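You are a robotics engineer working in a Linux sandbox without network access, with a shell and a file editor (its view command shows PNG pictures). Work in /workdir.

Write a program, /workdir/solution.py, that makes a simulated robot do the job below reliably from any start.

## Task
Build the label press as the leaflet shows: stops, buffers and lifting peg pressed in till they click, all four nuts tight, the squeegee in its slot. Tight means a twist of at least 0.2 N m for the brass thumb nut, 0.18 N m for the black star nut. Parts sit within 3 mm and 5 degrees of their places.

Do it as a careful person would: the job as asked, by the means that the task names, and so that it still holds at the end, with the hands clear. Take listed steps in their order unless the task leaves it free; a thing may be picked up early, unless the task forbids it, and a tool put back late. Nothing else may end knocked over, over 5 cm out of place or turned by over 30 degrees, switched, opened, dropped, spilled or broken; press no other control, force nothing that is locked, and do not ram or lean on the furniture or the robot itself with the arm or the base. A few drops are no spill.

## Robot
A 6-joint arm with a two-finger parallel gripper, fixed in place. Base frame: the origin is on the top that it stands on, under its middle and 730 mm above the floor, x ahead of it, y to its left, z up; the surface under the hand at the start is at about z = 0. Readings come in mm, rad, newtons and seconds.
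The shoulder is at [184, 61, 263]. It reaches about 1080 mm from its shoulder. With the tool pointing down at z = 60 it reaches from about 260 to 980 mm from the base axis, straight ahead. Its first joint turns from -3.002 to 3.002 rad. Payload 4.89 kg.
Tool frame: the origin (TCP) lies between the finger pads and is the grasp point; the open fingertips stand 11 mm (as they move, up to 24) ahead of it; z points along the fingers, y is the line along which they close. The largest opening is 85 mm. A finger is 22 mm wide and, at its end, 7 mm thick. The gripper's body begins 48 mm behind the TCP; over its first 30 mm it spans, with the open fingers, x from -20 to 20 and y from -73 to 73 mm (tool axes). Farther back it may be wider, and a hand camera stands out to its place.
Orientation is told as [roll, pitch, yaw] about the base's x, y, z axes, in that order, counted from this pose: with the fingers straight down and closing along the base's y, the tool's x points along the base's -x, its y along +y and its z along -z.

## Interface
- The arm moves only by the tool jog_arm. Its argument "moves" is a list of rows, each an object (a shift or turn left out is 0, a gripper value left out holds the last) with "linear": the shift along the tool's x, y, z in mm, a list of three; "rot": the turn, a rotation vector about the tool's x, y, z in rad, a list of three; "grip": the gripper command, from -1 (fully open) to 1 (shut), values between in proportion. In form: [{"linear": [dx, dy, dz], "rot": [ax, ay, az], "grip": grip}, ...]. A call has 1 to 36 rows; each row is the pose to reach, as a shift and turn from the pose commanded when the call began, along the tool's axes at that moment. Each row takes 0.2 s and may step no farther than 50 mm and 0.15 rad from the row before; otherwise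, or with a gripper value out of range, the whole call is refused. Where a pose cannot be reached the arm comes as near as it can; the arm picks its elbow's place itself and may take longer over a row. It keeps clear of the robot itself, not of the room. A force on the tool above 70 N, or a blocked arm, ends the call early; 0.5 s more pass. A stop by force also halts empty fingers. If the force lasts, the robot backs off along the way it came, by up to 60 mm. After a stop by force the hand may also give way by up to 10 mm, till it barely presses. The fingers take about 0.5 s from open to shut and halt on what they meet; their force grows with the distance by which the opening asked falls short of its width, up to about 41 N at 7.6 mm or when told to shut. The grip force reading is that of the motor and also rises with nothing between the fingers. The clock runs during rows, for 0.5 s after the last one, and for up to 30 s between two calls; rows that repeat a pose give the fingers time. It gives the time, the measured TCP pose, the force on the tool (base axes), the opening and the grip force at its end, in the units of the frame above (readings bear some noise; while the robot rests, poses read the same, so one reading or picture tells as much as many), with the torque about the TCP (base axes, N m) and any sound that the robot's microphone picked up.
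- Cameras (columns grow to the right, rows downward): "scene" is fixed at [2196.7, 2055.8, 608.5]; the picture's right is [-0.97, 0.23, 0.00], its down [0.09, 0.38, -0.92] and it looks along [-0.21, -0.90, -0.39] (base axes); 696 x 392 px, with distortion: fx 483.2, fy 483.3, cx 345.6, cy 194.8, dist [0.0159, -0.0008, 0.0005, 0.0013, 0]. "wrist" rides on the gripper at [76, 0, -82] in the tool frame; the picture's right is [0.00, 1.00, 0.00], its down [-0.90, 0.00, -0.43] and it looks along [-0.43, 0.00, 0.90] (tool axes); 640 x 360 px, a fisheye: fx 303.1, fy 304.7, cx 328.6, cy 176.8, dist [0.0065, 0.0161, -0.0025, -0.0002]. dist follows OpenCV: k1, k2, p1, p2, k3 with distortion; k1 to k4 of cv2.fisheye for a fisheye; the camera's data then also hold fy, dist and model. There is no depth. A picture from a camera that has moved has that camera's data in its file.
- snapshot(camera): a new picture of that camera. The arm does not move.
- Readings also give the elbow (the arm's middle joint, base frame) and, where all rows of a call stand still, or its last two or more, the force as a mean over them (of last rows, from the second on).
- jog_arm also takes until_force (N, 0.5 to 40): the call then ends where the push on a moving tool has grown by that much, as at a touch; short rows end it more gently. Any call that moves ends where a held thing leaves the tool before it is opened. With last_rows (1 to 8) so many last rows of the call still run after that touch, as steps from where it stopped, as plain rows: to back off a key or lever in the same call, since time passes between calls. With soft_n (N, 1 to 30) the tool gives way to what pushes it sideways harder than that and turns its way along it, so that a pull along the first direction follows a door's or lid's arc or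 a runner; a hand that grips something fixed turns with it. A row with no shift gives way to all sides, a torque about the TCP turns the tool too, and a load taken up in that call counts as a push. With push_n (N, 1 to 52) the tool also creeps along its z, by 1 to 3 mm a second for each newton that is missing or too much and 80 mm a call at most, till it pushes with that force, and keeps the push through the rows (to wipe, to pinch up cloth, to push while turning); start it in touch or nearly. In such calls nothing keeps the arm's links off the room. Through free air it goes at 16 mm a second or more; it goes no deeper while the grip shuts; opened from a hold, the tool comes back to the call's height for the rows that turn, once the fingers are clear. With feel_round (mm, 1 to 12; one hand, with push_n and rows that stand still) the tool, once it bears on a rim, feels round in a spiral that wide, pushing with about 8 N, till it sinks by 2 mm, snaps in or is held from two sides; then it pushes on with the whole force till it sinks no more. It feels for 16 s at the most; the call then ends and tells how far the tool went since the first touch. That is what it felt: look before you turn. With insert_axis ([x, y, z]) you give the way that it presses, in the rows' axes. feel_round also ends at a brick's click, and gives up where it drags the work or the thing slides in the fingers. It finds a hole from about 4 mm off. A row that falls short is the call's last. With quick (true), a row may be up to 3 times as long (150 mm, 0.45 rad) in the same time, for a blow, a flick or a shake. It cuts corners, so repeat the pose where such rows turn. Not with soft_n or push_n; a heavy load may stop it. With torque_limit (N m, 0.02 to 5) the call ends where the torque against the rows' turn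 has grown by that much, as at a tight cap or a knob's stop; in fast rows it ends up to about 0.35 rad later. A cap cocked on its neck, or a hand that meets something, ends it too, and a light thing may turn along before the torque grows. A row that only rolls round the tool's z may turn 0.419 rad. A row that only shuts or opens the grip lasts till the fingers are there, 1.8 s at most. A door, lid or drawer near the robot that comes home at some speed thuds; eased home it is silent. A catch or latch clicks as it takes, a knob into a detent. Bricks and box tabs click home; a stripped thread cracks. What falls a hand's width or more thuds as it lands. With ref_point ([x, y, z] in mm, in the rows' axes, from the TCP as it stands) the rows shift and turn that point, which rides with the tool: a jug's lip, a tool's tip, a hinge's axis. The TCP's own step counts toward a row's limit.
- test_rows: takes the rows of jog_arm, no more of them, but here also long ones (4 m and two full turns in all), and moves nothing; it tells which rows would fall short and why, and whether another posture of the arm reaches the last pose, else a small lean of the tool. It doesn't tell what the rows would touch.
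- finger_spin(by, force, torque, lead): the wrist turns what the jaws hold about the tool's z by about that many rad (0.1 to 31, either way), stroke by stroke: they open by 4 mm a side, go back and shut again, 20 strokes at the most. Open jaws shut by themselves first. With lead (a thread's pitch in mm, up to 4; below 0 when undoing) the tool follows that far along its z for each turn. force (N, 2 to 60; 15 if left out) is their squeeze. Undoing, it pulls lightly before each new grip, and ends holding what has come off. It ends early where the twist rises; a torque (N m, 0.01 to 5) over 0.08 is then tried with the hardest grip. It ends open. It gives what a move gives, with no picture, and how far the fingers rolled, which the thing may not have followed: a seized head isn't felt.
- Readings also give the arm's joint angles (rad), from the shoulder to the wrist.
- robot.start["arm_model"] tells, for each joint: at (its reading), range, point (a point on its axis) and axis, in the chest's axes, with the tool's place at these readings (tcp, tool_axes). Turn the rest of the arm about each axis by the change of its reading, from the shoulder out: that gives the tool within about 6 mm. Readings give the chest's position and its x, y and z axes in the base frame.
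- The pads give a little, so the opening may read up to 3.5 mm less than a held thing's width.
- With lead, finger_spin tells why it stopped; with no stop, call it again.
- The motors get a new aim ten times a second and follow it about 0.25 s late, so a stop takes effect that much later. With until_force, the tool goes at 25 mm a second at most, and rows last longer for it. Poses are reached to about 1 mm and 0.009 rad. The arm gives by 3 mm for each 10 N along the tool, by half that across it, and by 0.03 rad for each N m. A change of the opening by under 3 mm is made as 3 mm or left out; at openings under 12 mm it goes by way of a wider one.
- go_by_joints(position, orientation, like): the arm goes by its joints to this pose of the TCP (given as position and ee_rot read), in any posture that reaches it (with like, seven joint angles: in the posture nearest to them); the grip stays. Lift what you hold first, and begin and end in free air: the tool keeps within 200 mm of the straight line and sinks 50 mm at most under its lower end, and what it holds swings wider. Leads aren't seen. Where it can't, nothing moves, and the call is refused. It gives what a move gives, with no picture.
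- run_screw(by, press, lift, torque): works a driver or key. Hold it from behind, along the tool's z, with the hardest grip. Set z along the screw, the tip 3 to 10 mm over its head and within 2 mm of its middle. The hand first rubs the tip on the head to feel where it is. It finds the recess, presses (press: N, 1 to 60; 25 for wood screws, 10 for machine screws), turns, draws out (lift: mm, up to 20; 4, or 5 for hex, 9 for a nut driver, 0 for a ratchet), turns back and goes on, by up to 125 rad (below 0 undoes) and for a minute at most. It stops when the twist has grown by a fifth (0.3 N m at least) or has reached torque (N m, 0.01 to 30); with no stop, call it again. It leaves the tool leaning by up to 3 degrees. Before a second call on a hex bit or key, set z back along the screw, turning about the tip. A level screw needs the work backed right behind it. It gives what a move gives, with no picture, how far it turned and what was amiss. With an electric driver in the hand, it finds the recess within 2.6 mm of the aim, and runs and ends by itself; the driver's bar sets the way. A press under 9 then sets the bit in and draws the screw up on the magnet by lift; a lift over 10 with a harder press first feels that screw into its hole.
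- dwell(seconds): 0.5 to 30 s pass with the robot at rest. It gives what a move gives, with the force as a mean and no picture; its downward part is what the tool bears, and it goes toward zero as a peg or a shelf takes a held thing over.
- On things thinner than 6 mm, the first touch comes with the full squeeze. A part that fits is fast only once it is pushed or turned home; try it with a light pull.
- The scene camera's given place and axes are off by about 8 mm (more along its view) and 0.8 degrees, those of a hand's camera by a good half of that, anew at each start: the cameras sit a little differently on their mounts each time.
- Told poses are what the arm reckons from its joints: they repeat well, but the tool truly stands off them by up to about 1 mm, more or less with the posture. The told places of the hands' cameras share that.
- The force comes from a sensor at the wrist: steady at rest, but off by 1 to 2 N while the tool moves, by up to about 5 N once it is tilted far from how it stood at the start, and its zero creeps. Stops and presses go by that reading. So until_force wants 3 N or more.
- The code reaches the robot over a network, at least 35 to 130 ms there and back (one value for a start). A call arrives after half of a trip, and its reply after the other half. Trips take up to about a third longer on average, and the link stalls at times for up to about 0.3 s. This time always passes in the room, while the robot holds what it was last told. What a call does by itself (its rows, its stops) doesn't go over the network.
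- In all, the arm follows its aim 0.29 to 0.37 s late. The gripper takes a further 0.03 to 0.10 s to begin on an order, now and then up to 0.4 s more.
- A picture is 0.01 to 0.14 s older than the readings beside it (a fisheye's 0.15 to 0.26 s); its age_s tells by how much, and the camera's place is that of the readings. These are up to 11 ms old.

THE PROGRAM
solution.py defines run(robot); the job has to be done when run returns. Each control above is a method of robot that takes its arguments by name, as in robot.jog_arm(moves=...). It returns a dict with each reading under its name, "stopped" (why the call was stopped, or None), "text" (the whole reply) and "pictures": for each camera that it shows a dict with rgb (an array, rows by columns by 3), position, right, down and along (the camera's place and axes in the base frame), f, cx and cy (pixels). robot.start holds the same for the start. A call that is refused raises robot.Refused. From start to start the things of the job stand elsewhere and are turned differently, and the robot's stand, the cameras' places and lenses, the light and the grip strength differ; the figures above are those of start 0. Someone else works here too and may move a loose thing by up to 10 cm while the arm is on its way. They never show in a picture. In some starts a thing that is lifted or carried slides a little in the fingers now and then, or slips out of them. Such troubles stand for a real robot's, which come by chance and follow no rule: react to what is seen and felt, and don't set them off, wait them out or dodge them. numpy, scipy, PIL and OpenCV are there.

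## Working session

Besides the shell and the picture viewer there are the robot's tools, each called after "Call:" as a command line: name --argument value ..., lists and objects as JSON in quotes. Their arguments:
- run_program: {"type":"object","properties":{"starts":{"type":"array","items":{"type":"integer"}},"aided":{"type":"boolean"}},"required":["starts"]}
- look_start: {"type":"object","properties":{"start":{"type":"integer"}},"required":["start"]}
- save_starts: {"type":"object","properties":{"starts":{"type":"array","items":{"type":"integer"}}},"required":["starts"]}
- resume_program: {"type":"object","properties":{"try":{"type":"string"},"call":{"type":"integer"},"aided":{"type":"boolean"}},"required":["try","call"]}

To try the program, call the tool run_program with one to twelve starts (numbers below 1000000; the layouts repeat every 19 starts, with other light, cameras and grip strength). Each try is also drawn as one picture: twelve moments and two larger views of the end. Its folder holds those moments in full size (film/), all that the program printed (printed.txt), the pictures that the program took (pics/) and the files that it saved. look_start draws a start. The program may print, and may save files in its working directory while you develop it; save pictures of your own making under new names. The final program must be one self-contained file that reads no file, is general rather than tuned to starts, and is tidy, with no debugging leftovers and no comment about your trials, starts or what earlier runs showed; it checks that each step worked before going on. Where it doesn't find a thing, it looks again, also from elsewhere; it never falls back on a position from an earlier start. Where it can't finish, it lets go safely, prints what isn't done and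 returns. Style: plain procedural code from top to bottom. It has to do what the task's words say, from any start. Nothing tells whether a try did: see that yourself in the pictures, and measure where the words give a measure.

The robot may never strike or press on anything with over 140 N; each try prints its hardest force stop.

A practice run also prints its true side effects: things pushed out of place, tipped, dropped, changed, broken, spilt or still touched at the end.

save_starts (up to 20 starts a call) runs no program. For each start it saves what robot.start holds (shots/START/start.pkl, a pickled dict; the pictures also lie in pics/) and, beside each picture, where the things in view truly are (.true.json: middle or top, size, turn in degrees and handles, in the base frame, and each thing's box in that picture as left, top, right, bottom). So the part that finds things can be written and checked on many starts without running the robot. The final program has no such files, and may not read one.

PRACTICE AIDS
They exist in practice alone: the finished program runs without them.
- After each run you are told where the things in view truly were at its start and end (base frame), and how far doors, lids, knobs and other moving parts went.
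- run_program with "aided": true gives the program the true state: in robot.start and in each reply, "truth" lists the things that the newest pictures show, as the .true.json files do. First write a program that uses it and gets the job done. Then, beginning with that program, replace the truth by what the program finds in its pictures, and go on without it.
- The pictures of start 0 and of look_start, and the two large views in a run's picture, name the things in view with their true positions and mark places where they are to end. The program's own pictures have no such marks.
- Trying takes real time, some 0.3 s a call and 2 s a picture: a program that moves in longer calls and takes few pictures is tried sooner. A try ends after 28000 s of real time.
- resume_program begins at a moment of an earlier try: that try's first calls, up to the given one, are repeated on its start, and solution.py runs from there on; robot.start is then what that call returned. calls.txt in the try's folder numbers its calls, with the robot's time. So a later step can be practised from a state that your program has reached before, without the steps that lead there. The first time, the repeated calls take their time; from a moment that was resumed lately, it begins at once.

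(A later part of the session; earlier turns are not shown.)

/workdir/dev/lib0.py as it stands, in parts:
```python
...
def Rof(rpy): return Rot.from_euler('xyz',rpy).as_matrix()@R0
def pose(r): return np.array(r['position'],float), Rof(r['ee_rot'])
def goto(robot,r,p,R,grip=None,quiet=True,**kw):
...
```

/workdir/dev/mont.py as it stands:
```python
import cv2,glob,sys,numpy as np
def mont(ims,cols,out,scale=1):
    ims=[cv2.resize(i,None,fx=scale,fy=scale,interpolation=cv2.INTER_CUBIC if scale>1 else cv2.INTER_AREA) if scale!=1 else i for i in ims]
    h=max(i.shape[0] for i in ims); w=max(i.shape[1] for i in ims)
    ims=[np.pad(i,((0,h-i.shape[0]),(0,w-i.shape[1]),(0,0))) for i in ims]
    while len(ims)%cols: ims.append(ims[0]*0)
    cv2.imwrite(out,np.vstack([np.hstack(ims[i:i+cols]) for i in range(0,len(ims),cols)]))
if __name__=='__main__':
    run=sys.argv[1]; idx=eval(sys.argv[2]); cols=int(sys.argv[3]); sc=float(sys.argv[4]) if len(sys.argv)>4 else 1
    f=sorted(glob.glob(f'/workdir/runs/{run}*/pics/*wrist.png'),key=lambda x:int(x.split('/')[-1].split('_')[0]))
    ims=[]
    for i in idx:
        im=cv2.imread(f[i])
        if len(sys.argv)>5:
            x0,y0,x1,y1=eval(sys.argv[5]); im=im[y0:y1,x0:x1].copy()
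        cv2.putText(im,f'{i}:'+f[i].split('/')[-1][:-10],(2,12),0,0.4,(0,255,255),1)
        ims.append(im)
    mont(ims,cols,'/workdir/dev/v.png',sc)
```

```bash
cd /workdir; cat > dev/cam.py <<'EOF'
import numpy as np, cv2, json, glob, pickle
from scipy.spatial.transform import Rotation as Rot
from scipy.optimize import least_squares
np.set_printoptions(precision=3,suppress=True,linewidth=200)
def load(run):
    out=[]
    for f in sorted(glob.glob(f'/workdir/runs/{run}*/pics/*wrist.png'),key=lambda x:int(x.split('/')[-1].split('_')[0])):
        d=json.load(open(f[:-3]+'json')); d['rgb']=cv2.imread(f)[:,:,::-1].copy(); d['file']=f
        d['pos']=np.array(d['position']); d['R']=Rot.from_matrix(np.c_[d['right'],d['down'],d['along']]).as_matrix()
        out.append(d)
    return out
CAL=np.zeros(12)
def campose(v,cal):
    return v['pos']+v['R']@cal[:3], v['R']@Rot.from_rotvec(cal[3:6]/1000).as_matrix()
def lens(v,cal):
    k=np.array(v['dist'],float); k[0]+=cal[10]/1000; k[1]+=cal[11]/1000
    return v['f']+cal[6],v['fy']+cal[6]+cal[7],v['cx']+cal[8],v['cy']+cal[9],k
def proj(v,P,cal):
    p,R=campose(v,cal); q=(np.atleast_2d(P)-p)@R
    fx,fy,cx,cy,k=lens(v,cal)
    r=np.hypot(q[:,0],q[:,1])+1e-9; t=np.arctan2(r,q[:,2]); t2=t*t
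    s=t*(1+t2*(k[0]+t2*(k[1]+t2*(k[2]+t2*k[3]))))/r
    return np.c_[fx*s*q[:,0]+cx,fy*s*q[:,1]+cy]
def rays(v,px,cal):
    p,R=campose(v,cal); fx,fy,cx,cy,k=lens(v,cal); px=np.atleast_2d(px)
    x=(px[:,0]-cx)/fx; y=(px[:,1]-cy)/fy; d=np.hypot(x,y)+1e-9; t=d.copy()
    for i in range(8):
        t2=t*t; t=d/(1+t2*(k[0]+t2*(k[1]+t2*(k[2]+t2*k[3]))))
    return p,np.c_[np.sin(t)*x/d,np.sin(t)*y/d,np.cos(t)]@R.T
def onplane(v,px,z,cal):
    p,d=rays(v,px,cal); return p+d*((z-p[2])/d[:,2:3])
def ortho(v,c,half,z,cal,res=0.25,yaw=0,interp=cv2.INTER_CUBIC):
    """rows along +x(base), cols along +y when yaw=0"""
    hx,hy=(half,half) if np.isscalar(half) else half
    a=np.arange(-hx,hx+1e-6,res); b=np.arange(-hy,hy+1e-6,res)
    A,B=np.meshgrid(a,b,indexing='ij'); cs,sn=np.cos(yaw),np.sin(yaw)
    P=np.c_[c[0]+cs*A.ravel()-sn*B.ravel(),c[1]+sn*A.ravel()+cs*B.ravel(),np.full(A.size,z)]
    px=proj(v,P,cal).astype(np.float32).reshape(A.shape+(2,))
    return cv2.remap(v['rgb'],px[...,0],px[...,1],interp)
def grid(im,half,res,step=10,lab=True):
    im=im.copy(); hx,hy=(half,half) if np.isscalar(half) else half
    ov=im.copy()
    for t in np.arange(-(hx//step)*step,hx+1e-6,step):
        i=int(round((t+hx)/res)); cv2.line(ov,(0,i),(im.shape[1],i),(0,255,255),1)
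        if lab: cv2.putText(im,str(int(t)),(0,i-1),0,0.35,(255,0,255),1);cv2.putText(ov,str(int(t)),(0,i-1),0,0.35,(255,0,255),1)
    for t in np.arange(-(hy//step)*step,hy+1e-6,step):
        i=int(round((t+hy)/res)); cv2.line(ov,(i,0),(i,im.shape[0]),(0,255,255),1)
        if lab: cv2.putText(im,str(int(t)),(i+1,10),0,0.35,(255,0,255),1);cv2.putText(ov,str(int(t)),(i+1,10),0,0.35,(255,0,255),1)
    return cv2.addWeighted(im,0.75,ov,0.25,0)
EOF
cat > dev/ba1.py <<'EOF'
from cam import *
V=load('005')
H0=np.array([[429,-363],[429,-315],[480,-391],[551,-397],[551,-281.]])
def holes(v,cal,H,z):
    out=[]
    for j,h in enumerate(H):
        px=proj(v,[*h,z],cal)[0]
        if not(8<px[0]<632 and 8<px[1]<352): continue
        im=ortho(v,h,14,z,cal).astype(float)[...,1]
        bg=np.median(im); m=(im<0.55*bg).astype(np.uint8)
        n,l,st,ce=cv2.connectedComponentsWithStats(m)
        c=[i for i in range(1,n) if 600<st[i,4]<1100 and 27<st[i,2]<39 and 27<st[i,3]<39 and st[i,0]>0 and st[i,1]>0 and st[i,0]+st[i,2]<113 and st[i,1]+st[i,3]<113]
        if len(c)!=1: continue
        i=c[0]
        P=[h[0]-14+ce[i][1]*.25,h[1]-14+ce[i][0]*.25,z]
        out.append((j,proj(v,P,cal)[0],2*np.sqrt(st[i,4]/np.pi)*.25))
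    return out
cal=CAL.copy(); H=H0; z=13
for it in range(3):
    obs=[(i,)+o for i,v in enumerate(V) for o in holes(v,cal,H,z)]
    for nc in [6,10,12]:
        def f(x):
            c=np.zeros(12); c[:nc]=x[11:]; 
            return np.concatenate([proj(V[i],[*x[2*j:2*j+2],x[10]],c)[0]-px for i,j,px,d in obs])
        s=least_squares(f,np.r_[H.ravel(),z,cal[:nc]],loss='soft_l1',f_scale=0.5)
        print(len(obs),nc,np.std(s.fun),s.x[:11],s.x[11:])
        if nc==6: x6=s.x; r6=s.fun
    H=x6[:10].reshape(5,2); z=x6[10]; cal[:6]=x6[11:]
print(np.median([o[3] for o in obs]))
r=r6.reshape(-1,2)
for i in range(len(V)):
    k=[n for n,o in enumerate(obs) if o[0]==i]
    if k: print(i,len(k),r[k].mean(0),r[k].std(0))
np.save('cal0.npy',cal)
EOF
cd dev; python3 ba1.py
```

```text
18 6 0.1824514887141924 [ 429.    -427.051  473.383 -240.668  473.407 -391.861  547.545 -398.561  546.892 -278.57    15.482] [  2.828   0.344 -13.115  -8.894  -3.331   0.124]
18 10 0.15015052531971534 [ 429.    -361.324  369.564 -261.742  473.416 -391.745  547.195 -398.499  546.602 -278.79    15.476] [  2.464  -0.427 -15.286 -12.949 -14.266  -0.192   2.443   1.176  -3.709   0.568]
18 12 0.1285329796974151 [  429.    -1922.666  -570.428  -389.744   473.357  -391.653   546.986  -398.288   546.303  -278.885    15.179] [  1.688  -0.381 -12.591 -10.846 -10.989  -0.074  -0.303   1.077  -3.464   0.123  43.833 -93.134]
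41 6 0.20522904581890378 [ 429.    -435.663  472.559 -214.779  473.355 -391.921  547.516 -399.077  547.386 -278.798   15.318] [  3.159   1.876 -13.673  -3.83   -4.725   3.836]
41 10 0.19990101828948567 [ 429.    -427.044  476.401 -240.423  473.363 -391.917  547.521 -399.062  547.364 -278.77    15.333] [  3.224   1.621 -13.62   -2.355  -2.828   3.66   -0.092   0.12    0.627  -0.694]
41 12 0.19119707416664652 [ 429.    -433.759  457.139 -235.19   473.284 -391.826  547.378 -399.008  547.225 -278.841   15.288] [  3.056   1.417 -13.99   -3.746  -4.148   3.74    1.142   0.061   0.058  -0.453  -7.381   4.115]
42 6 0.20110255911670247 [  429.     4600.108  5751.523 -2009.819   473.348  -391.925   547.512  -399.085   547.389  -278.799    15.311] [  3.18    1.856 -13.676  -3.879  -4.801   3.882]
42 10 0.1976433606570088 [  429.    -2795.454  4621.717  2218.355   473.351  -391.919   547.507  -399.076   547.376  -278.785    15.315] [  3.199   1.675 -13.53   -2.919  -3.803   3.815  -0.147   0.069   0.315  -0.461]
42 12 0.18935302468160614 [  429.    -7102.389  2638.841 -2169.187   473.276  -391.83    547.37   -399.023   547.238  -278.851    15.273] [  3.046   1.473 -13.897  -4.209  -4.991   3.875   1.057   0.019  -0.2    -0.251  -7.239   4.044]
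7.9313293315412805
0 3 [-0.104  0.183] [0.07  0.119]
1 3 [ 0.187 -0.069] [0.032 0.098]
2 3 [0.267 0.119] [0.01  0.071]
3 1 [ 0.081 -0.16 ] [0. 0.]
4 2 [ 0.079 -0.575] [0.267 0.234]
5 3 [ 0.119 -0.074] [0.185 0.141]
6 2 [-0.005  0.273] [0.293 0.088]
7 1 [-0.28   0.162] [0. 0.]
8 3 [ 0.045 -0.047] [0.12  0.027]
10 3 [0.099 0.029] [0.099 0.16 ]
13 2 [-0.107 -0.194] [0.011 0.019]
14 2 [-0.105  0.063] [0.029 0.016]
16 1 [-0.068  0.064] [0. 0.]
17 1 [ 0.104 -0.046] [0. 0.]
18 2 [-0.267  0.18 ] [0.051 0.02 ]
19 1 [-0.097 -0.061] [0. 0.]
20 3 [-0.204 -0.091] [0.171 0.025]
22 1 [-0.22   0.188] [0. 0.]
23 2 [-0.041 -0.072] [0.095 0.175]
24 3 [0.05  0.059] [0.118 0.195]
```

```bash
cd /workdir/dev; sed -i 's/H0=np.array.*/H0=np.array([[421,-362],[421,-316],[473.4,-392],[547.5,-399],[547.5,-279.]])/; s/^cal=CAL.copy(); H=H0; z=13/cal=np.load("cal0.npy"); H=H0; z=15/' ba1.py; python3 ba1.py | head -10; cat > o1.py <<'EOF'
from cam import *
from mont import mont
V=load('005'); cal=np.load('cal0.npy')
ims=[]
for i,z in [(2,14),(2,24)]:
    ims.append(grid(ortho(V[i],[442,-339],145,z,cal,res=0.33),145,0.33)[:,:,::-1])
mont(ims,2,'v.png')
EOF
python3 o1.py
```

```text
63 6 0.22024690746532682 [ 415.524 -364.056  415.457 -313.904  473.356 -391.915  547.549 -399.078  547.429 -278.79    15.341] [  3.214   2.016 -13.736  -3.376  -4.872   3.84 ]
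63 10 0.21487218991665089 [ 415.537 -364.029  415.466 -313.905  473.36  -391.908  547.552 -399.063  547.421 -278.776   15.32 ] [  3.293   1.895 -13.297  -2.276  -2.918   3.78   -0.376  -0.024   0.663  -0.44 ]
63 12 0.211498904091984 [ 415.544 -364.013  415.477 -313.948  473.321 -391.85   547.497 -399.025  547.359 -278.817   15.317] [  3.235   1.839 -13.459  -2.746  -3.618   3.824   0.351  -0.126   0.399  -0.351  -5.522   3.402]
62 6 0.20552041178498018 [ 415.48  -364.097  415.446 -313.931  473.355 -391.915  547.53  -399.079  547.414 -278.802   15.242] [  3.202   2.001 -13.635  -3.352  -4.85    3.882]
62 10 0.20044745514513176 [ 415.485 -364.077  415.447 -313.934  473.359 -391.905  547.524 -399.067  547.397 -278.792   15.229] [  3.233   1.839 -13.265  -2.216  -3.68    3.835  -0.327   0.048   0.382  -0.491]
62 12 0.19675445189482293 [ 415.489 -364.06   415.457 -313.975  473.323 -391.852  547.468 -399.031  547.337 -278.834   15.215] [  3.167   1.791 -13.52   -2.636  -4.15    3.872   0.459  -0.042   0.176  -0.407  -4.722   2.661]
62 6 0.2073066019147151 [ 415.484 -364.1    415.446 -313.929  473.356 -391.915  547.531 -399.078  547.419 -278.802   15.255] [  3.204   2.    -13.648  -3.375  -4.852   3.892]
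62 10 0.20234214678357998 [ 415.49  -364.08   415.447 -313.934  473.359 -391.904  547.527 -399.066  547.404 -278.793   15.239] [  3.232   1.848 -13.259  -2.271  -3.772   3.853  -0.339   0.034   0.352  -0.471]
62 12 0.19844228333898925 [ 415.494 -364.062  415.457 -313.976  473.322 -391.85   547.47  -399.029  547.342 -278.835   15.226] [  3.164   1.796 -13.515  -2.709  -4.27    3.891   0.466  -0.06    0.137  -0.385  -4.924   2.797]
8.129519304991971
```

View /workdir/dev/v.png

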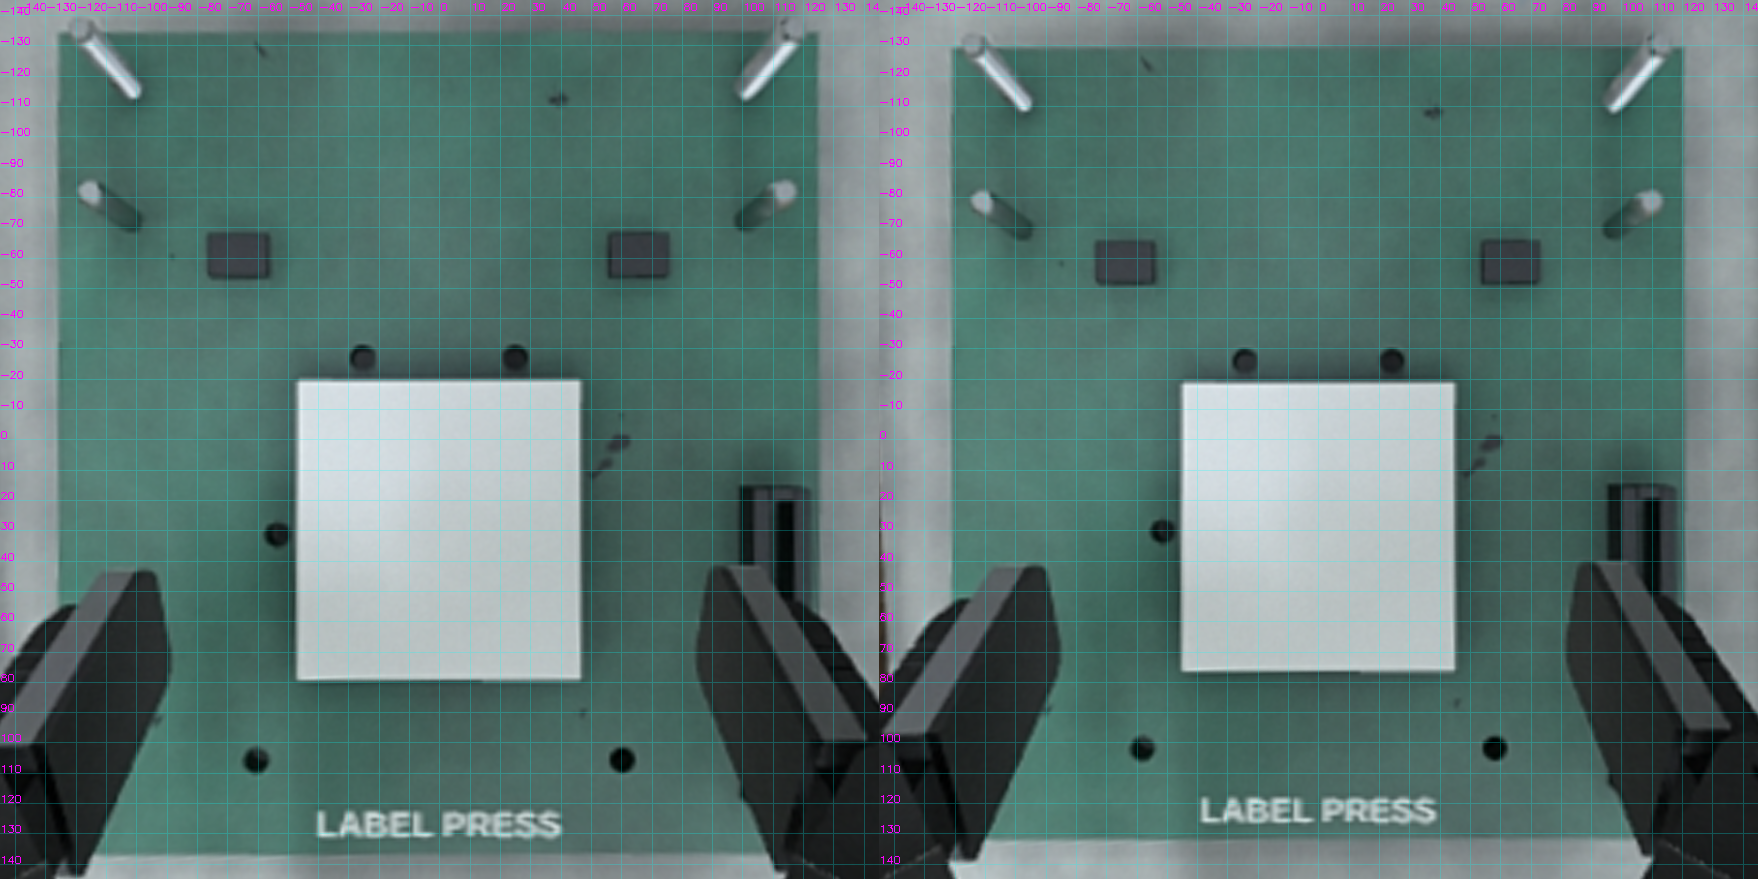

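```bash
cd /workdir/dev; cat > vis.py <<'EOF'
import cv2
import numpy as np
from scipy.spatial.transform import Rotation

# ---------------------------------------------------------------- poses

X, Y, Z = np.eye(3)


def pose(position=(0, 0, 0), turn=(0, 0, 0)):
    """A 4 x 4 pose from a position and a rotation vector."""
    T = np.eye(4)
    T[:3, :3] = cv2.Rodrigues(np.asarray(turn, float))[0]
    T[:3, 3] = position
    return T


def flat(x, y, z, yaw=0.0):
    return pose((x, y, z), (0, 0, yaw))


def inv(T):
    U = np.eye(4)
    U[:3, :3] = T[:3, :3].T
    U[:3, 3] = -T[:3, :3].T @ T[:3, 3]
    return U


def apply(T, points):
    return np.asarray(points, float) @ T[:3, :3].T + T[:3, 3]


def turn_of(T):
    return Rotation.from_matrix(T[:3, :3]).as_rotvec()


def yaw_of(T):
    return float(np.arctan2(T[1, 0], T[0, 0]))


def wrap(angle):
    return (angle + np.pi) % (2 * np.pi) - np.pi


def unit(v):
    return v / (np.linalg.norm(v, axis=-1, keepdims=True) + 1e-12)


# ---------------------------------------------------------------- camera

MOUNT = np.eye(4)
MOUNT[:3, :3] = [[0, -0.9019, -0.4320], [1, 0, 0], [0, -0.4320, 0.9019]]
MOUNT[:3, 3] = [76.2, 0, -81.5]

state = {'mount_error': np.eye(4)}


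def make_view(picture, gap):
    told = np.eye(4)
    axes = np.c_[picture['right'], picture['down'], picture['along']]
    told[:3, :3] = Rotation.from_matrix(axes).as_matrix()
    told[:3, 3] = picture['position']
    return {'rgb': picture['rgb'].astype(np.float32), 'told': told, 'gap': gap, 'tool': told @ inv(MOUNT),
            'lens': (picture['f'], picture['fy'], picture['cx'], picture['cy'], picture['dist'])}


def camera(view):
    return view['told'] @ state['mount_error']


def bend(k, t):
    t2 = t * t
    return 1 + t2 * (k[0] + t2 * (k[1] + t2 * (k[2] + t2 * k[3])))


def to_pixels(view, q):
    """Pixels of points given in the camera's frame."""
    fx, fy, cx, cy, k = view['lens']
    r = np.hypot(q[..., 0], q[..., 1]) + 1e-9
    t = np.arctan2(r, q[..., 2])
    s = t * bend(k, t) / r
    return np.stack([fx * s * q[..., 0] + cx, fy * s * q[..., 1] + cy], -1)


def project(view, points):
    return to_pixels(view, apply(inv(camera(view)), points))


def sight_lines(view, pixels):
    fx, fy, cx, cy, k = view['lens']
    x, y = (pixels[..., 0] - cx) / fx, (pixels[..., 1] - cy) / fy
    t = d = np.hypot(x, y) + 1e-9
    for _ in range(6):
        t = d / bend(k, t)
    return np.stack([np.sin(t) * x / d, np.sin(t) * y / d, np.cos(t)], -1) @ camera(view)[:3, :3].T


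def on_level(view, pixels, z):
    eye, d = camera(view)[:3, 3], sight_lines(view, np.asarray(pixels, float))
    return eye + d * (z - eye[2]) / d[..., 2:]


def sample(image, pixels, how=cv2.INTER_LINEAR):
    return cv2.remap(image, pixels.astype(np.float32), None, how, borderMode=cv2.BORDER_REPLICATE)


def in_picture(view, pixels, margin=4):
    rows, cols = view['rgb'].shape[:2]
    _, _, cx, cy, _ = view['lens']
    u, v = pixels[..., 0], pixels[..., 1]
    return ((u > margin) & (u < cols - 1 - margin) & (v > margin) & (v < rows - 1 - margin)
            & (np.hypot(u - cx, v - cy) < 320))


# ---------------------------------------------------------------- shapes

def box(x0, x1, y0, y1, z0, z1):
    return 'box', np.array([x0, y0, z0], float), np.array([x1, y1, z1], float)


def rod(x, y, z0, z1, r):
    return 'rod', np.array([x, y, z0], float), np.array([x, y, z1], float), r


def axle(x, y0, y1, z, r):
    return 'rod', np.array([x, y0, z], float), np.array([x, y1, z], float), r


def hole(x, y, z, r):
    return 'hole', np.array([x, y, z], float), r


def fingertip(gap):
    """How far the fingertips stand ahead of the TCP at an opening."""
    return float(np.interp(gap, [0, 17, 30, 43, 64, 85], [24.0, 24.1, 23.5, 21.9, 18.0, 11.0]))


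def hand_shape(gap, grow=0.0):
    tip, h = fingertip(gap), gap / 2
    shape = [box(-20 - grow, 20 + grow, -75, 75, -100, tip - 60 + grow)]
    for half, inner, outer, back, front in ((11, h, h + 7.5, 40, 0), (10, h + 4, h + 14, 60, 18),
                                            (14, h + 2, h + 27, 65, 34), (19, h - 8, h + 32, 70, 44)):
        for y0, y1 in ((inner, outer), (-outer, -inner)):
            shape.append(box(-half - grow, half + grow, y0 - grow, y1 + grow, tip - back, tip - front + grow))
    return shape


def crossing(solid, start, step, grow=0.0):
    """Where the lines start + t * step enter and leave a solid."""
    step = np.where(np.abs(step) < 1e-9, 1e-9, step)
    if solid[0] == 'box':
        a, b = (solid[1] - grow - start) / step, (solid[2] + grow - start) / step
        return np.minimum(a, b).max(-1), np.maximum(a, b).min(-1)
    axis = unit(solid[2] - solid[1])
    s, d = (start - solid[1]) @ axis, step @ axis
    a, b = (-grow - s) / d, (np.linalg.norm(solid[2] - solid[1]) + grow - s) / d
    p, q = start - solid[1] - s[..., None] * axis, step - d[..., None] * axis
    qq, pq = (q * q).sum(-1) + 1e-12, (p * q).sum(-1)
    root = pq * pq - qq * ((p * p).sum(-1) - (solid[3] + grow) ** 2)
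    half = np.sqrt(np.maximum(root, 0))
    enter = np.maximum(np.minimum(a, b), (-pq - half) / qq)
    return np.where(root > 0, enter, np.inf), np.minimum(np.maximum(a, b), (-pq + half) / qq)


def hidden(points, eye, things, grow=0.0):
    """Which points lie behind or in any of the things, each a (shape, pose), as seen from the eye."""
    out = np.zeros(points.shape[:-1], bool)
    for shape, T in things:
        start = apply(inv(T), points)
        step = apply(inv(T), eye) - start
        for solid in shape:
            if solid[0] != 'hole':
                enter, leave = crossing(solid, start, step, grow)
                out |= (enter < leave) & (leave > 0) & (enter < 1)
    return out


def inside(points, shape, grow=0.0):
    out = np.zeros(points.shape[:-1], bool)
    for solid in shape:
        if solid[0] == 'box':
            out |= ((points > solid[1] - grow) & (points < solid[2] + grow)).all(-1)
        elif solid[0] == 'rod':
            axis = unit(solid[2] - solid[1])
            s = (points - solid[1]) @ axis
            r = np.linalg.norm(points - solid[1] - s[..., None] * axis, axis=-1)
            out |= (s > -grow) & (s < np.linalg.norm(solid[2] - solid[1]) + grow) & (r < solid[3] + grow)
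    return out


def solid_edges(solid, eye, pitch):
    """Rows of points along a solid's edges: (points, tangents, normals of the two faces that meet there)."""
    def line(a, b, n1, n2):
        n = int(np.clip(np.linalg.norm(b - a) / pitch, 2, 40))
        t = (np.arange(n)[:, None] + 1) / (n + 1)
        return [a + t * (b - a)] + [np.tile(v, (n, 1)) for v in (unit(b - a), n1, n2)]

    def ring(centre, axis, r):
        n = int(np.clip(2 * np.pi * r / pitch, 20, 48))
        e1 = unit(np.cross(axis, Y if abs(axis[1]) < 0.9 else X))
        t = np.arange(n)[:, None] * 2 * np.pi / n
        out = np.cos(t) * e1 + np.sin(t) * np.cross(axis, e1)
        return [centre + r * out, np.cross(axis, out), np.tile(axis, (n, 1)), out]

    if solid[0] == 'hole':
        points, tangents, up, out = ring(solid[1], Z, solid[2])
        return [[points, tangents, up, -up]] if eye[2] > solid[1][2] else []
    if solid[0] == 'rod':
        _, a, b, r = solid
        axis = unit(b - a)
        rows = [ring(a, -axis, r), ring(b, axis, r)]
        off = eye - a - ((eye - a) @ axis) * axis
        if np.linalg.norm(off) > 2 * r:
            c = r / np.linalg.norm(off)
            for side in (-1, 1):
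                n = c * unit(off) + side * np.sqrt(1 - c * c) * np.cross(axis, unit(off))
                rows.append(line(a + r * n, b + r * n, unit(n + 0.2 * unit(off)), unit(n - 0.2 * unit(off))))
        return rows
    rows = []
    for i in range(3):
        j, k = (i + 1) % 3, (i + 2) % 3
        for sj in (0, 1):
            for sk in (0, 1):
                a, b = solid[1].copy(), solid[2].copy()
                a[j] = b[j] = solid[1 + sj][j]
                a[k] = b[k] = solid[1 + sk][k]
                rows.append(line(a, b, (2 * sj - 1) * np.eye(3)[j], (2 * sk - 1) * np.eye(3)[k]))
    return rows


def visible_edges(view, shape, T, others=()):
    """Points on the shape's edges that the view shows, in the shape's frame, and the picture's normals there."""
    eye_world = camera(view)[:3, 3]
    eye = apply(inv(T), eye_world)
    pitch = np.linalg.norm(eye) / 90
    rows = [(row, i) for i, solid in enumerate(shape) for row in solid_edges(solid, eye, pitch)]
    points, tangents, n1, n2 = (np.concatenate([row[k] for row, _ in rows]) for k in range(4))
    owner = np.concatenate([np.full(len(row[0]), i) for row, i in rows])
    toward = unit(eye - points)
    face1, face2 = (n1 * toward).sum(1), (n2 * toward).sum(1)
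    keep = np.maximum(face1, face2) > 0
    outline = np.minimum(face1, face2) < 0
    keep &= outline | (np.minimum(face1, face2) > 0.08)
    for i, solid in enumerate(shape):
        if solid[0] != 'hole':
            mine = (owner == i) | np.array([s[0] == 'hole' for s in shape])[owner]
            keep &= mine | ~hidden(points, eye, [([solid], np.eye(4))], 0.3)
            keep &= (owner == i) | ~hidden(points + 0.5 * toward, eye, [([solid], np.eye(4))])
    world = apply(T, points)
    keep &= ~hidden(world, eye_world, [(hand_shape(view['gap'], 1.2), view['tool'])])
    keep &= ~hidden(world + 2.5 * unit(eye_world - world), eye_world, others, 0.6)
    pixels = project(view, world)
    along = project(view, apply(T, points + 0.5 * tangents)) - pixels
    keep &= in_picture(view, pixels) & (np.linalg.norm(along, axis=1) > 0.12)
    normals = unit(along[:, ::-1] * [1, -1])
    return points[keep], pixels[keep], normals[keep], owner[keep]


def find_edges(view, pixels, normals, reach):
    """For each pixel, the offset along its normal to the likeliest edge, and that edge's strength."""
    steps = np.arange(-reach - 2, reach + 2.01, 0.5)
    across = normals[:, ::-1] * [1, -1]
    line = pixels[:, None] + steps[:, None] * normals[:, None]
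    profile = sum(sample(view['rgb'], line + s * across[:, None], cv2.INTER_CUBIC) for s in (-1, 0, 1)) / 3
    slope = np.linalg.norm(profile[:, 3:] + profile[:, 2:-1] - profile[:, 1:-2] - profile[:, :-3], axis=2) / 2
    steps = steps[:-3] + 0.75
    left, mid, right = slope[:, :-2], slope[:, 1:-1], slope[:, 2:]
    score = np.where((mid >= left) & (mid > right), np.sqrt(mid) * np.exp(-0.5 * (steps[1:-1] / reach) ** 2 * 2), 0)
    best = score.argmax(1)
    at = np.arange(len(best)), best
    shift = 0.5 * (left[at] - right[at]) / np.minimum(left[at] - 2 * mid[at] + right[at], -1e-6)
    return steps[1:-1][best] + 0.5 * np.clip(shift, -1, 1), np.where(score[at] > 0, mid[at], 0)
EOF
cat > dv.py <<'EOF'
from vis import *
import vis, json, glob, pickle
from mont import mont
from scipy.optimize import least_squares
np.set_printoptions(precision=2,suppress=True,linewidth=200)
def loadv(run,gap=85):
    out=[]
    for f in sorted(glob.glob(f'/workdir/runs/{run}*/pics/*wrist.png'),key=lambda x:int(x.split('/')[-1].split('_')[0])):
        d=json.load(open(f[:-3]+'json')); d['rgb']=cv2.imread(f)[:,:,::-1].copy()
        v=make_view(d,gap); v['file']=f; out.append(v)
    return out
def overlay(view,items,scale=3,crop=None,others=(),pad=15):
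    im=cv2.resize(np.clip(view['rgb'],0,255).astype(np.uint8)[:,:,::-1],None,fx=scale,fy=scale,interpolation=cv2.INTER_CUBIC).copy()
    allp=[]
    for shape,T in items:
        p,px,n,o=visible_edges(view,shape,T,others); allp.append(px)
        for q in px:
            cv2.circle(im,(int(round((q[0]+.5)*scale-.5)),int(round((q[1]+.5)*scale-.5))),1,(0,255,0) ,-1) if scale>3 else cv2.circle(im,(int(round((q[0]+.5)*scale-.5)),int(round((q[1]+.5)*scale-.5))),0,(255,0,255),-1)
    if crop:
        a=np.concatenate(allp)
        if len(a)==0: return im[:10,:10]
        x0,y0=np.maximum(a.min(0)-pad,0).astype(int); x1,y1=(a.max(0)+pad).astype(int)
        im=im[y0*scale:y1*scale,x0*scale:x1*scale]
    return im
def fitdims(views,make,x0,names=None,reaches=(3,2,1.5,1.5),prior=3.0,others=(),calfree=False):
    """make(x)->list of (shape,T)"""
    x=np.array(x0,float); x0=x.copy(); n0=len(x)
    def edges_all(v,shape,T,ref):
        eye=apply(inv(T),camera(v)[:3,3])
        return eye
    for reach in reaches:
        J=[];r=[]
        items=make(x)
        pert=[make(x+0.02*np.eye(n0)[k]) for k in range(n0)]
        for v in views:
            for ii,(shape,T) in enumerate(items):
                p,px,n,o=visible_edges(v,shape,T,others)
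                if len(p)==0: continue
                d,s=find_edges(v,px,n,reach); ok=s>6
                p,px,n,d=p[ok],px[ok],n[ok],d[ok]
                if len(p)==0: continue
                eye=apply(inv(T),camera(v)[:3,3]); pitch=np.linalg.norm(eye)/90
                allp=lambda sh:[row[0] for so in sh for row in solid_edges(so,eye,pitch)]
                A=allp(shape); cat=np.concatenate(A)
                from scipy.spatial import cKDTree
                idx=cKDTree(cat).query(p)[1]
                Jv=np.zeros((len(p),n0))
                for k in range(n0):
                    sh,Tk=pert[k][ii]
                    B=allp(sh)
                    if len(B)!=len(A): continue
                    B=np.concatenate([b if len(b)==len(a) else a for a,b in zip(A,B)])
                    Jv[:,k]=((project(v,apply(Tk,B[idx]))-px)*n).sum(1)/0.02
                J.append(Jv); r.append(d)
        J=np.concatenate(J); r=np.concatenate(r); dx=np.zeros(n0)
        for it in range(6):
            e=r-J@dx; w=1/(1+(e/(0.25*reach))**2)
            H=(J*w[:,None]).T@J+np.eye(n0)/prior**2
            dx=np.linalg.solve(H,(J*w[:,None]).T@r-(x-x0)/prior**2)
        x=x+dx
    sd=np.sqrt(np.diag(np.linalg.inv(H)))*0.5
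    print('n',len(r),'med',np.median(abs(e)).round(3),' '.join(f'{a}={b:.2f}({c:.2f})' for a,b,c in zip(names or range(n0),x,sd)))
    return x
def named(views,make,**kw):
    opts={k:kw.pop(k) for k in ('reaches','prior','others') if k in kw}
    names=list(kw); x=fitdims(views,lambda x:make(**dict(zip(names,x))),list(kw.values()),names,**opts)
    return make(**dict(zip(names,x)))
def setcal(c): state['mount_error']=pose(c[:3],np.array(c[3:6])/1000)
EOF
cat > g1.py <<'EOF'
from dv import *
V=loadv('005'); setcal(np.load('cal0.npy'))
log=pickle.load(open('/workdir/runs/005_start0/log.pkl','rb'))
from lib0 import pose as pp
M=[]
for v,(r,s) in zip(V[1:],log):
    p,R=pp(r); T=np.eye(4); T[:3,:3]=R; T[:3,3]=p; m=inv(T)@v['told']; M.append(m)
print(np.round(np.mean(M,0),4).tolist(),np.std(M,0)[:3,3])
def base(x,y,a,dz,h,L,W,pw,p0,p1,ph,su,sv,sh,sr,du,dh,dr,qu0,qu1,qv0,qv1,qh,s0,s1,t0,t1,th,hr):
    s=[box(-L,L,-W,W,0,h),box(p0,p1,-pw,pw,h,ph),box(s0,s1,t0,t1,h,th)]
    for k in (-1,1):
        s+=[rod(su,k*sv,h,sh,sr),rod(du,k*sv,h,dh,dr),box(qu0,qu1,*sorted((k*qv0,k*qv1)),h,qh)]
    s+=[hole(*c,h,hr) for c in [(-27,-25),(-27,25),(31,-53),(105,-60),(105,60)]]
    return [(s,flat(x,y,dz,a/1000))]
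it=named(V[1:15]+V[20:22],base,x=442.4,y=-339,a=0,dz=1,h=14,L=135,W=125,pw=46,p0=-20,p1=77,ph=22,su=-113,sv=100,sh=52,sr=4,du=-70,dh=45,dr=4,qu0=-67,qu1=-53,qv0=55,qv1=75,qh=18,s0=15,s1=113,t0=99,t1=115,th=30,hr=4,reaches=(5,4,3,2,1.5,1.5),prior=10)
mont([overlay(V[i],it,2) for i in (4,11,14,21)],2,'v.png',0.75)
EOF
python3 g1.py
```

```text
[[0.0016, -0.9027, -0.4303, 76.1155], [1.0, 0.0018, 0.0, -0.0919], [0.0007, -0.4303, 0.9027, -81.6478], [0.0, 0.0, 0.0, 1.0]] [0.18 0.17 0.13]
n 7715 med 0.312 x=442.83(0.02) y=-339.04(0.01) a=0.53(0.11) dz=2.88(0.31) h=12.28(0.32) L=135.12(0.03) W=125.07(0.02) pw=45.03(0.02) p0=-19.42(0.03) p1=75.45(0.04) ph=21.93(0.31) su=-116.69(0.04) sv=101.04(0.03) sh=50.53(0.31) sr=3.00(0.02) du=-72.90(0.04) dh=43.00(0.32) dr=3.19(0.02) qu0=-67.90(0.05) qu1=-53.43(0.05) qv0=54.59(0.05) qv1=75.34(0.05) qh=16.04(0.32) s0=14.56(0.07) s1=112.60(0.12) t0=98.29(0.04) t1=115.97(0.04) th=26.32(0.31) hr=4.04(0.02)
```

View /workdir/dev/v.png

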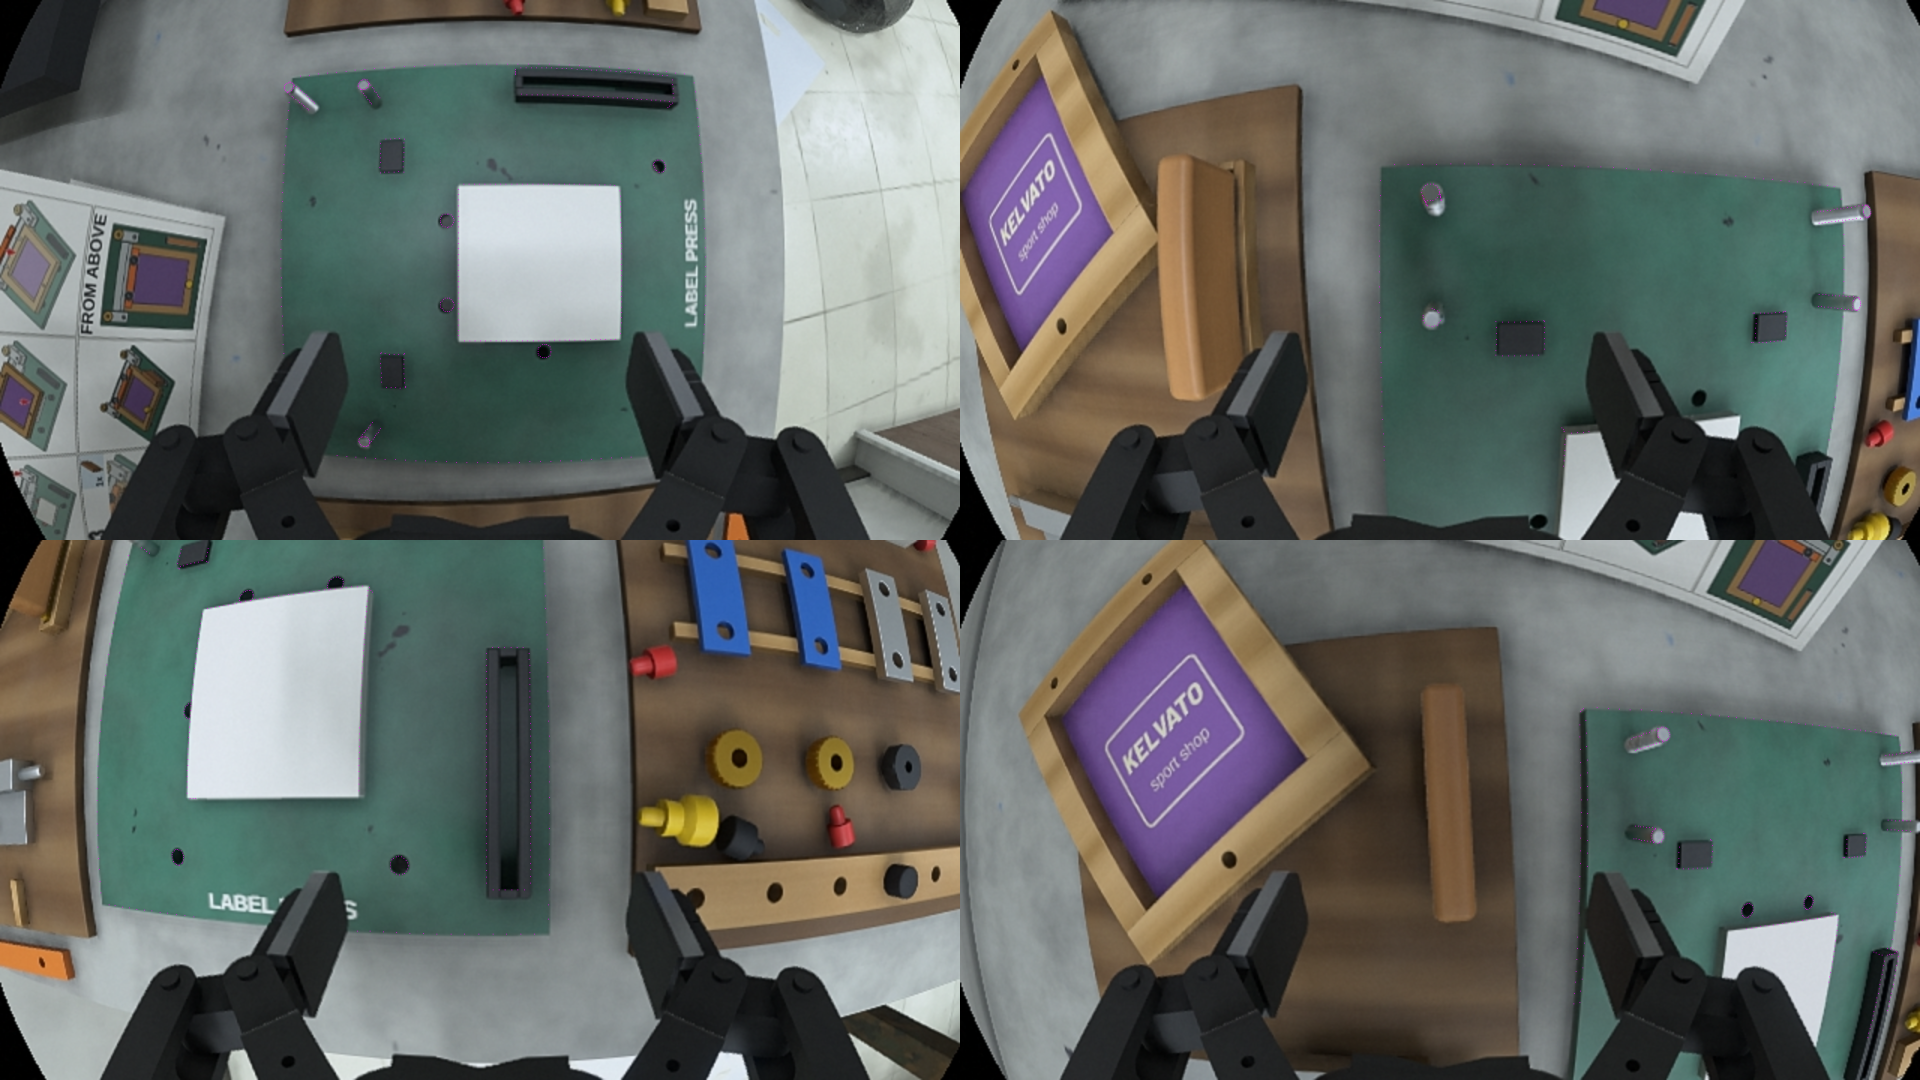

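```bash
cd /workdir/dev; cat > g2.py <<'EOF'
from dv import *
from lib0 import pose as pp
for s in range(0,19):
    d=pickle.load(open(f'/workdir/shots/{s}/start.pkl','rb'))
    v=make_view(d['pictures']['wrist'],85); p,R=pp(d); T=np.eye(4); T[:3,:3]=R; T[:3,3]=p; m=inv(T)@v['told']
    T2=T.copy(); T2[:3,:3]=np.array(d['arm_model']['tool_axes']).T; m2=inv(T2)@v['told']
    print(s,m[:3,3],1000*turn_of(inv(MOUNT)@m),m2[:3,3],1000*turn_of(inv(MOUNT)@m2))
V=loadv('005'); setcal(np.load('cal0.npy'))
log=pickle.load(open('/workdir/runs/005_start0/log.pkl','rb'))
M=[];TT=[]
for v,(r,s) in zip(V[1:],log):
    p,R=pp(r); T=np.eye(4); T[:3,:3]=R; T[:3,3]=p; m=inv(T)@v['told']; M.append(np.r_[m[:3,3],1000*turn_of(inv(MOUNT)@m)]); TT.append(T)
print(np.array(M)[:8],np.mean(M,0),np.std(M,0))
EOF
python3 g2.py; cat > ba2.py <<'EOF'
exec(open('ba1.py').read().split('cal=np.load')[0])
from lib0 import pose as pp
log=pickle.load(open('/workdir/runs/005_start0/log.pkl','rb'))
MR=Rot.from_matrix([[0.0016, -0.9027, -0.4303], [1.0, 0.0018, 0.0], [0.0007, -0.4303, 0.9027]]).as_matrix()
cal=np.load('cal0.npy'); H=np.array([415.484,-364.1,415.446,-313.929,473.356,-391.915,547.531,-399.078,547.419,-278.802]).reshape(5,2)
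obs=[(i,)+o for i,v in enumerate(V) for o in holes(v,cal,H,15.25) if i>0]
for mode in (0,1):
    if mode:
        for v,(r,s) in zip(V[1:],log):
            p,R=pp(r); v['pos']=p+R@[76.12,-.09,-81.65]; v['R']=R@MR
    for zf in (None,14):
        def f(x):
            c=np.zeros(12); c[:6]=x[11:]; 
            return np.concatenate([proj(V[i],[*x[2*j:2*j+2],zf or x[10]],c)[0]-px for i,j,px,d in obs])
        s=least_squares(f,np.r_[H.ravel(),15,cal[:6]],loss='soft_l1',f_scale=0.5)
        print(mode,zf,np.std(s.fun),s.x[:11],s.x[11:])
        if mode==0 and zf: np.save('cal14.npy',s.x[11:])
EOF
python3 ba2.py
```

```text
0 [ 76.24  -0.16 -81.45] [ 2.    1.73 -2.09] [ 76.26  -0.02 -81.43] [ 1.7   0.48 -1.8 ]
1 [ 77.2   0.2 -82.9] [ 2.19 -0.8  -0.18] [ 77.22   0.18 -82.88] [ 1.89 -0.72 -0.36]
2 [ 76.68   0.05 -83.22] [ 3.16 -1.16 -0.32] [ 76.8    0.01 -83.12] [ 1.76 -0.84 -0.28]
3 [ 76.7  -0.3 -82.9] [ 2.55 -0.23  0.57] [ 76.72  -0.34 -82.88] [ 2.35 -0.01  0.12]
4 [ 77.2    0.35 -83.  ] [ 1.75 -0.02  0.69] [ 77.22   0.25 -82.98] [ 1.45  0.68 -0.09]
5 [ 76.8  -0.1 -82.6] [ 0.98 -1.79 -1.82] [ 76.78  -0.06 -82.62] [ 1.29 -2.   -1.37]
6 [ 77.     0.32 -83.  ] [ 3.31 -0.62 -0.21] [ 76.96   0.27 -83.04] [ 3.81 -0.04 -0.04]
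7 [ 76.7  -0.1 -82.9] [2.19 0.85 0.18] [ 76.71  -0.2  -82.89] [ 2.09  1.7  -0.19]
8 [ 76.7  -0.3 -83.1] [3.18 0.83 0.51] [ 76.71  -0.34 -83.09] [ 3.08  0.99 -0.3 ]
9 [ 76.6    0.31 -82.7 ] [ 2.33  0.46 -0.98] [ 76.66   0.26 -82.65] [ 1.63  1.24 -0.05]
10 [ 77.07   0.1  -83.05] [ 1.    1.06 -0.34] [ 76.97   0.16 -83.13] [ 2.1   0.48 -0.29]
11 [ 76.8   0.2 -83. ] [ 1.16 -0.27 -1.11] [ 76.85   0.26 -82.95] [ 0.57 -0.76 -1.01]
12 [ 76.63   0.23 -83.15] [ 1.55  0.26 -0.37] [ 76.66   0.3  -83.13] [ 1.25 -0.23 -0.05]
13 [ 77.04  -0.09 -82.95] [ 2.32 -1.51 -1.5 ] [ 77.13  -0.15 -82.87] [ 1.22 -1.07 -1.95]
14 [ 76.8   -0.05 -82.9 ] [ 0.45  0.85 -0.6 ] [ 76.73  -0.03 -82.96] [1.25 1.05 0.6 ]
15 [ 76.97   0.5  -83.15] [ 1.53 -1.4  -0.63] [ 76.96   0.39 -83.15] [ 1.63 -0.51 -1.09]
16 [ 76.53   0.1  -82.89] [ 2.84 -0.38  0.29] [ 76.46   0.09 -82.96] [ 3.74 -0.33  0.2 ]
17 [ 76.83   0.29 -83.15] [ 2.32 -0.8   0.79] [ 76.91   0.22 -83.09] [ 1.41 -0.5  -0.29]
18 [ 77.17   0.05 -83.25] [ 4.5   0.47 -1.65] [ 77.17   0.07 -83.25] [ 4.5   0.34 -1.38]
[[ 75.94  -0.26 -81.65   2.22   1.59  -2.35]
 [ 76.25  -0.53 -81.55   2.1    0.11  -2.5 ]
 [ 75.96   0.19 -81.75   1.22   0.55  -1.18]
 [ 75.83  -0.1  -81.83   2.4    1.    -1.34]
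 [ 76.22  -0.15 -81.57   3.08   2.1   -1.16]
 [ 76.39   0.26 -81.89   2.78   0.29  -1.17]
 [ 76.1   -0.05 -81.73   1.05   0.33  -2.37]
 [ 76.07  -0.14 -81.63   2.3    0.81  -1.39]] [ 76.12  -0.09 -81.65   1.83   0.01  -1.76] [0.18 0.17 0.13 0.69 0.95 0.67]
0 None 0.20768586087594498 [ 415.501 -364.091  415.464 -313.921  473.366 -391.935  547.563 -399.08   547.451 -278.793   15.31 ] [  3.21    2.077 -13.725  -3.112  -4.842   3.858]
0 14 0.25549702266355107 [ 415.36  -364.204  415.363 -314.045  473.237 -391.91   547.391 -399.09   547.329 -278.868    7.368] [  3.179   2.342 -12.488  -0.963  -4.942   4.007]
1 None 0.28223259544346835 [ 415.385 -363.687  415.423 -313.664  473.225 -391.667  547.376 -398.738  547.217 -278.49    15.066] [  3.393   1.997 -13.41   -2.893  -4.869   3.904]
1 14 0.30653583392138395 [ 415.279 -363.792  415.353 -313.796  473.127 -391.658  547.262 -398.728  547.134 -278.552   19.136] [  3.367   2.223 -12.394  -1.207  -4.961   4.021]
```

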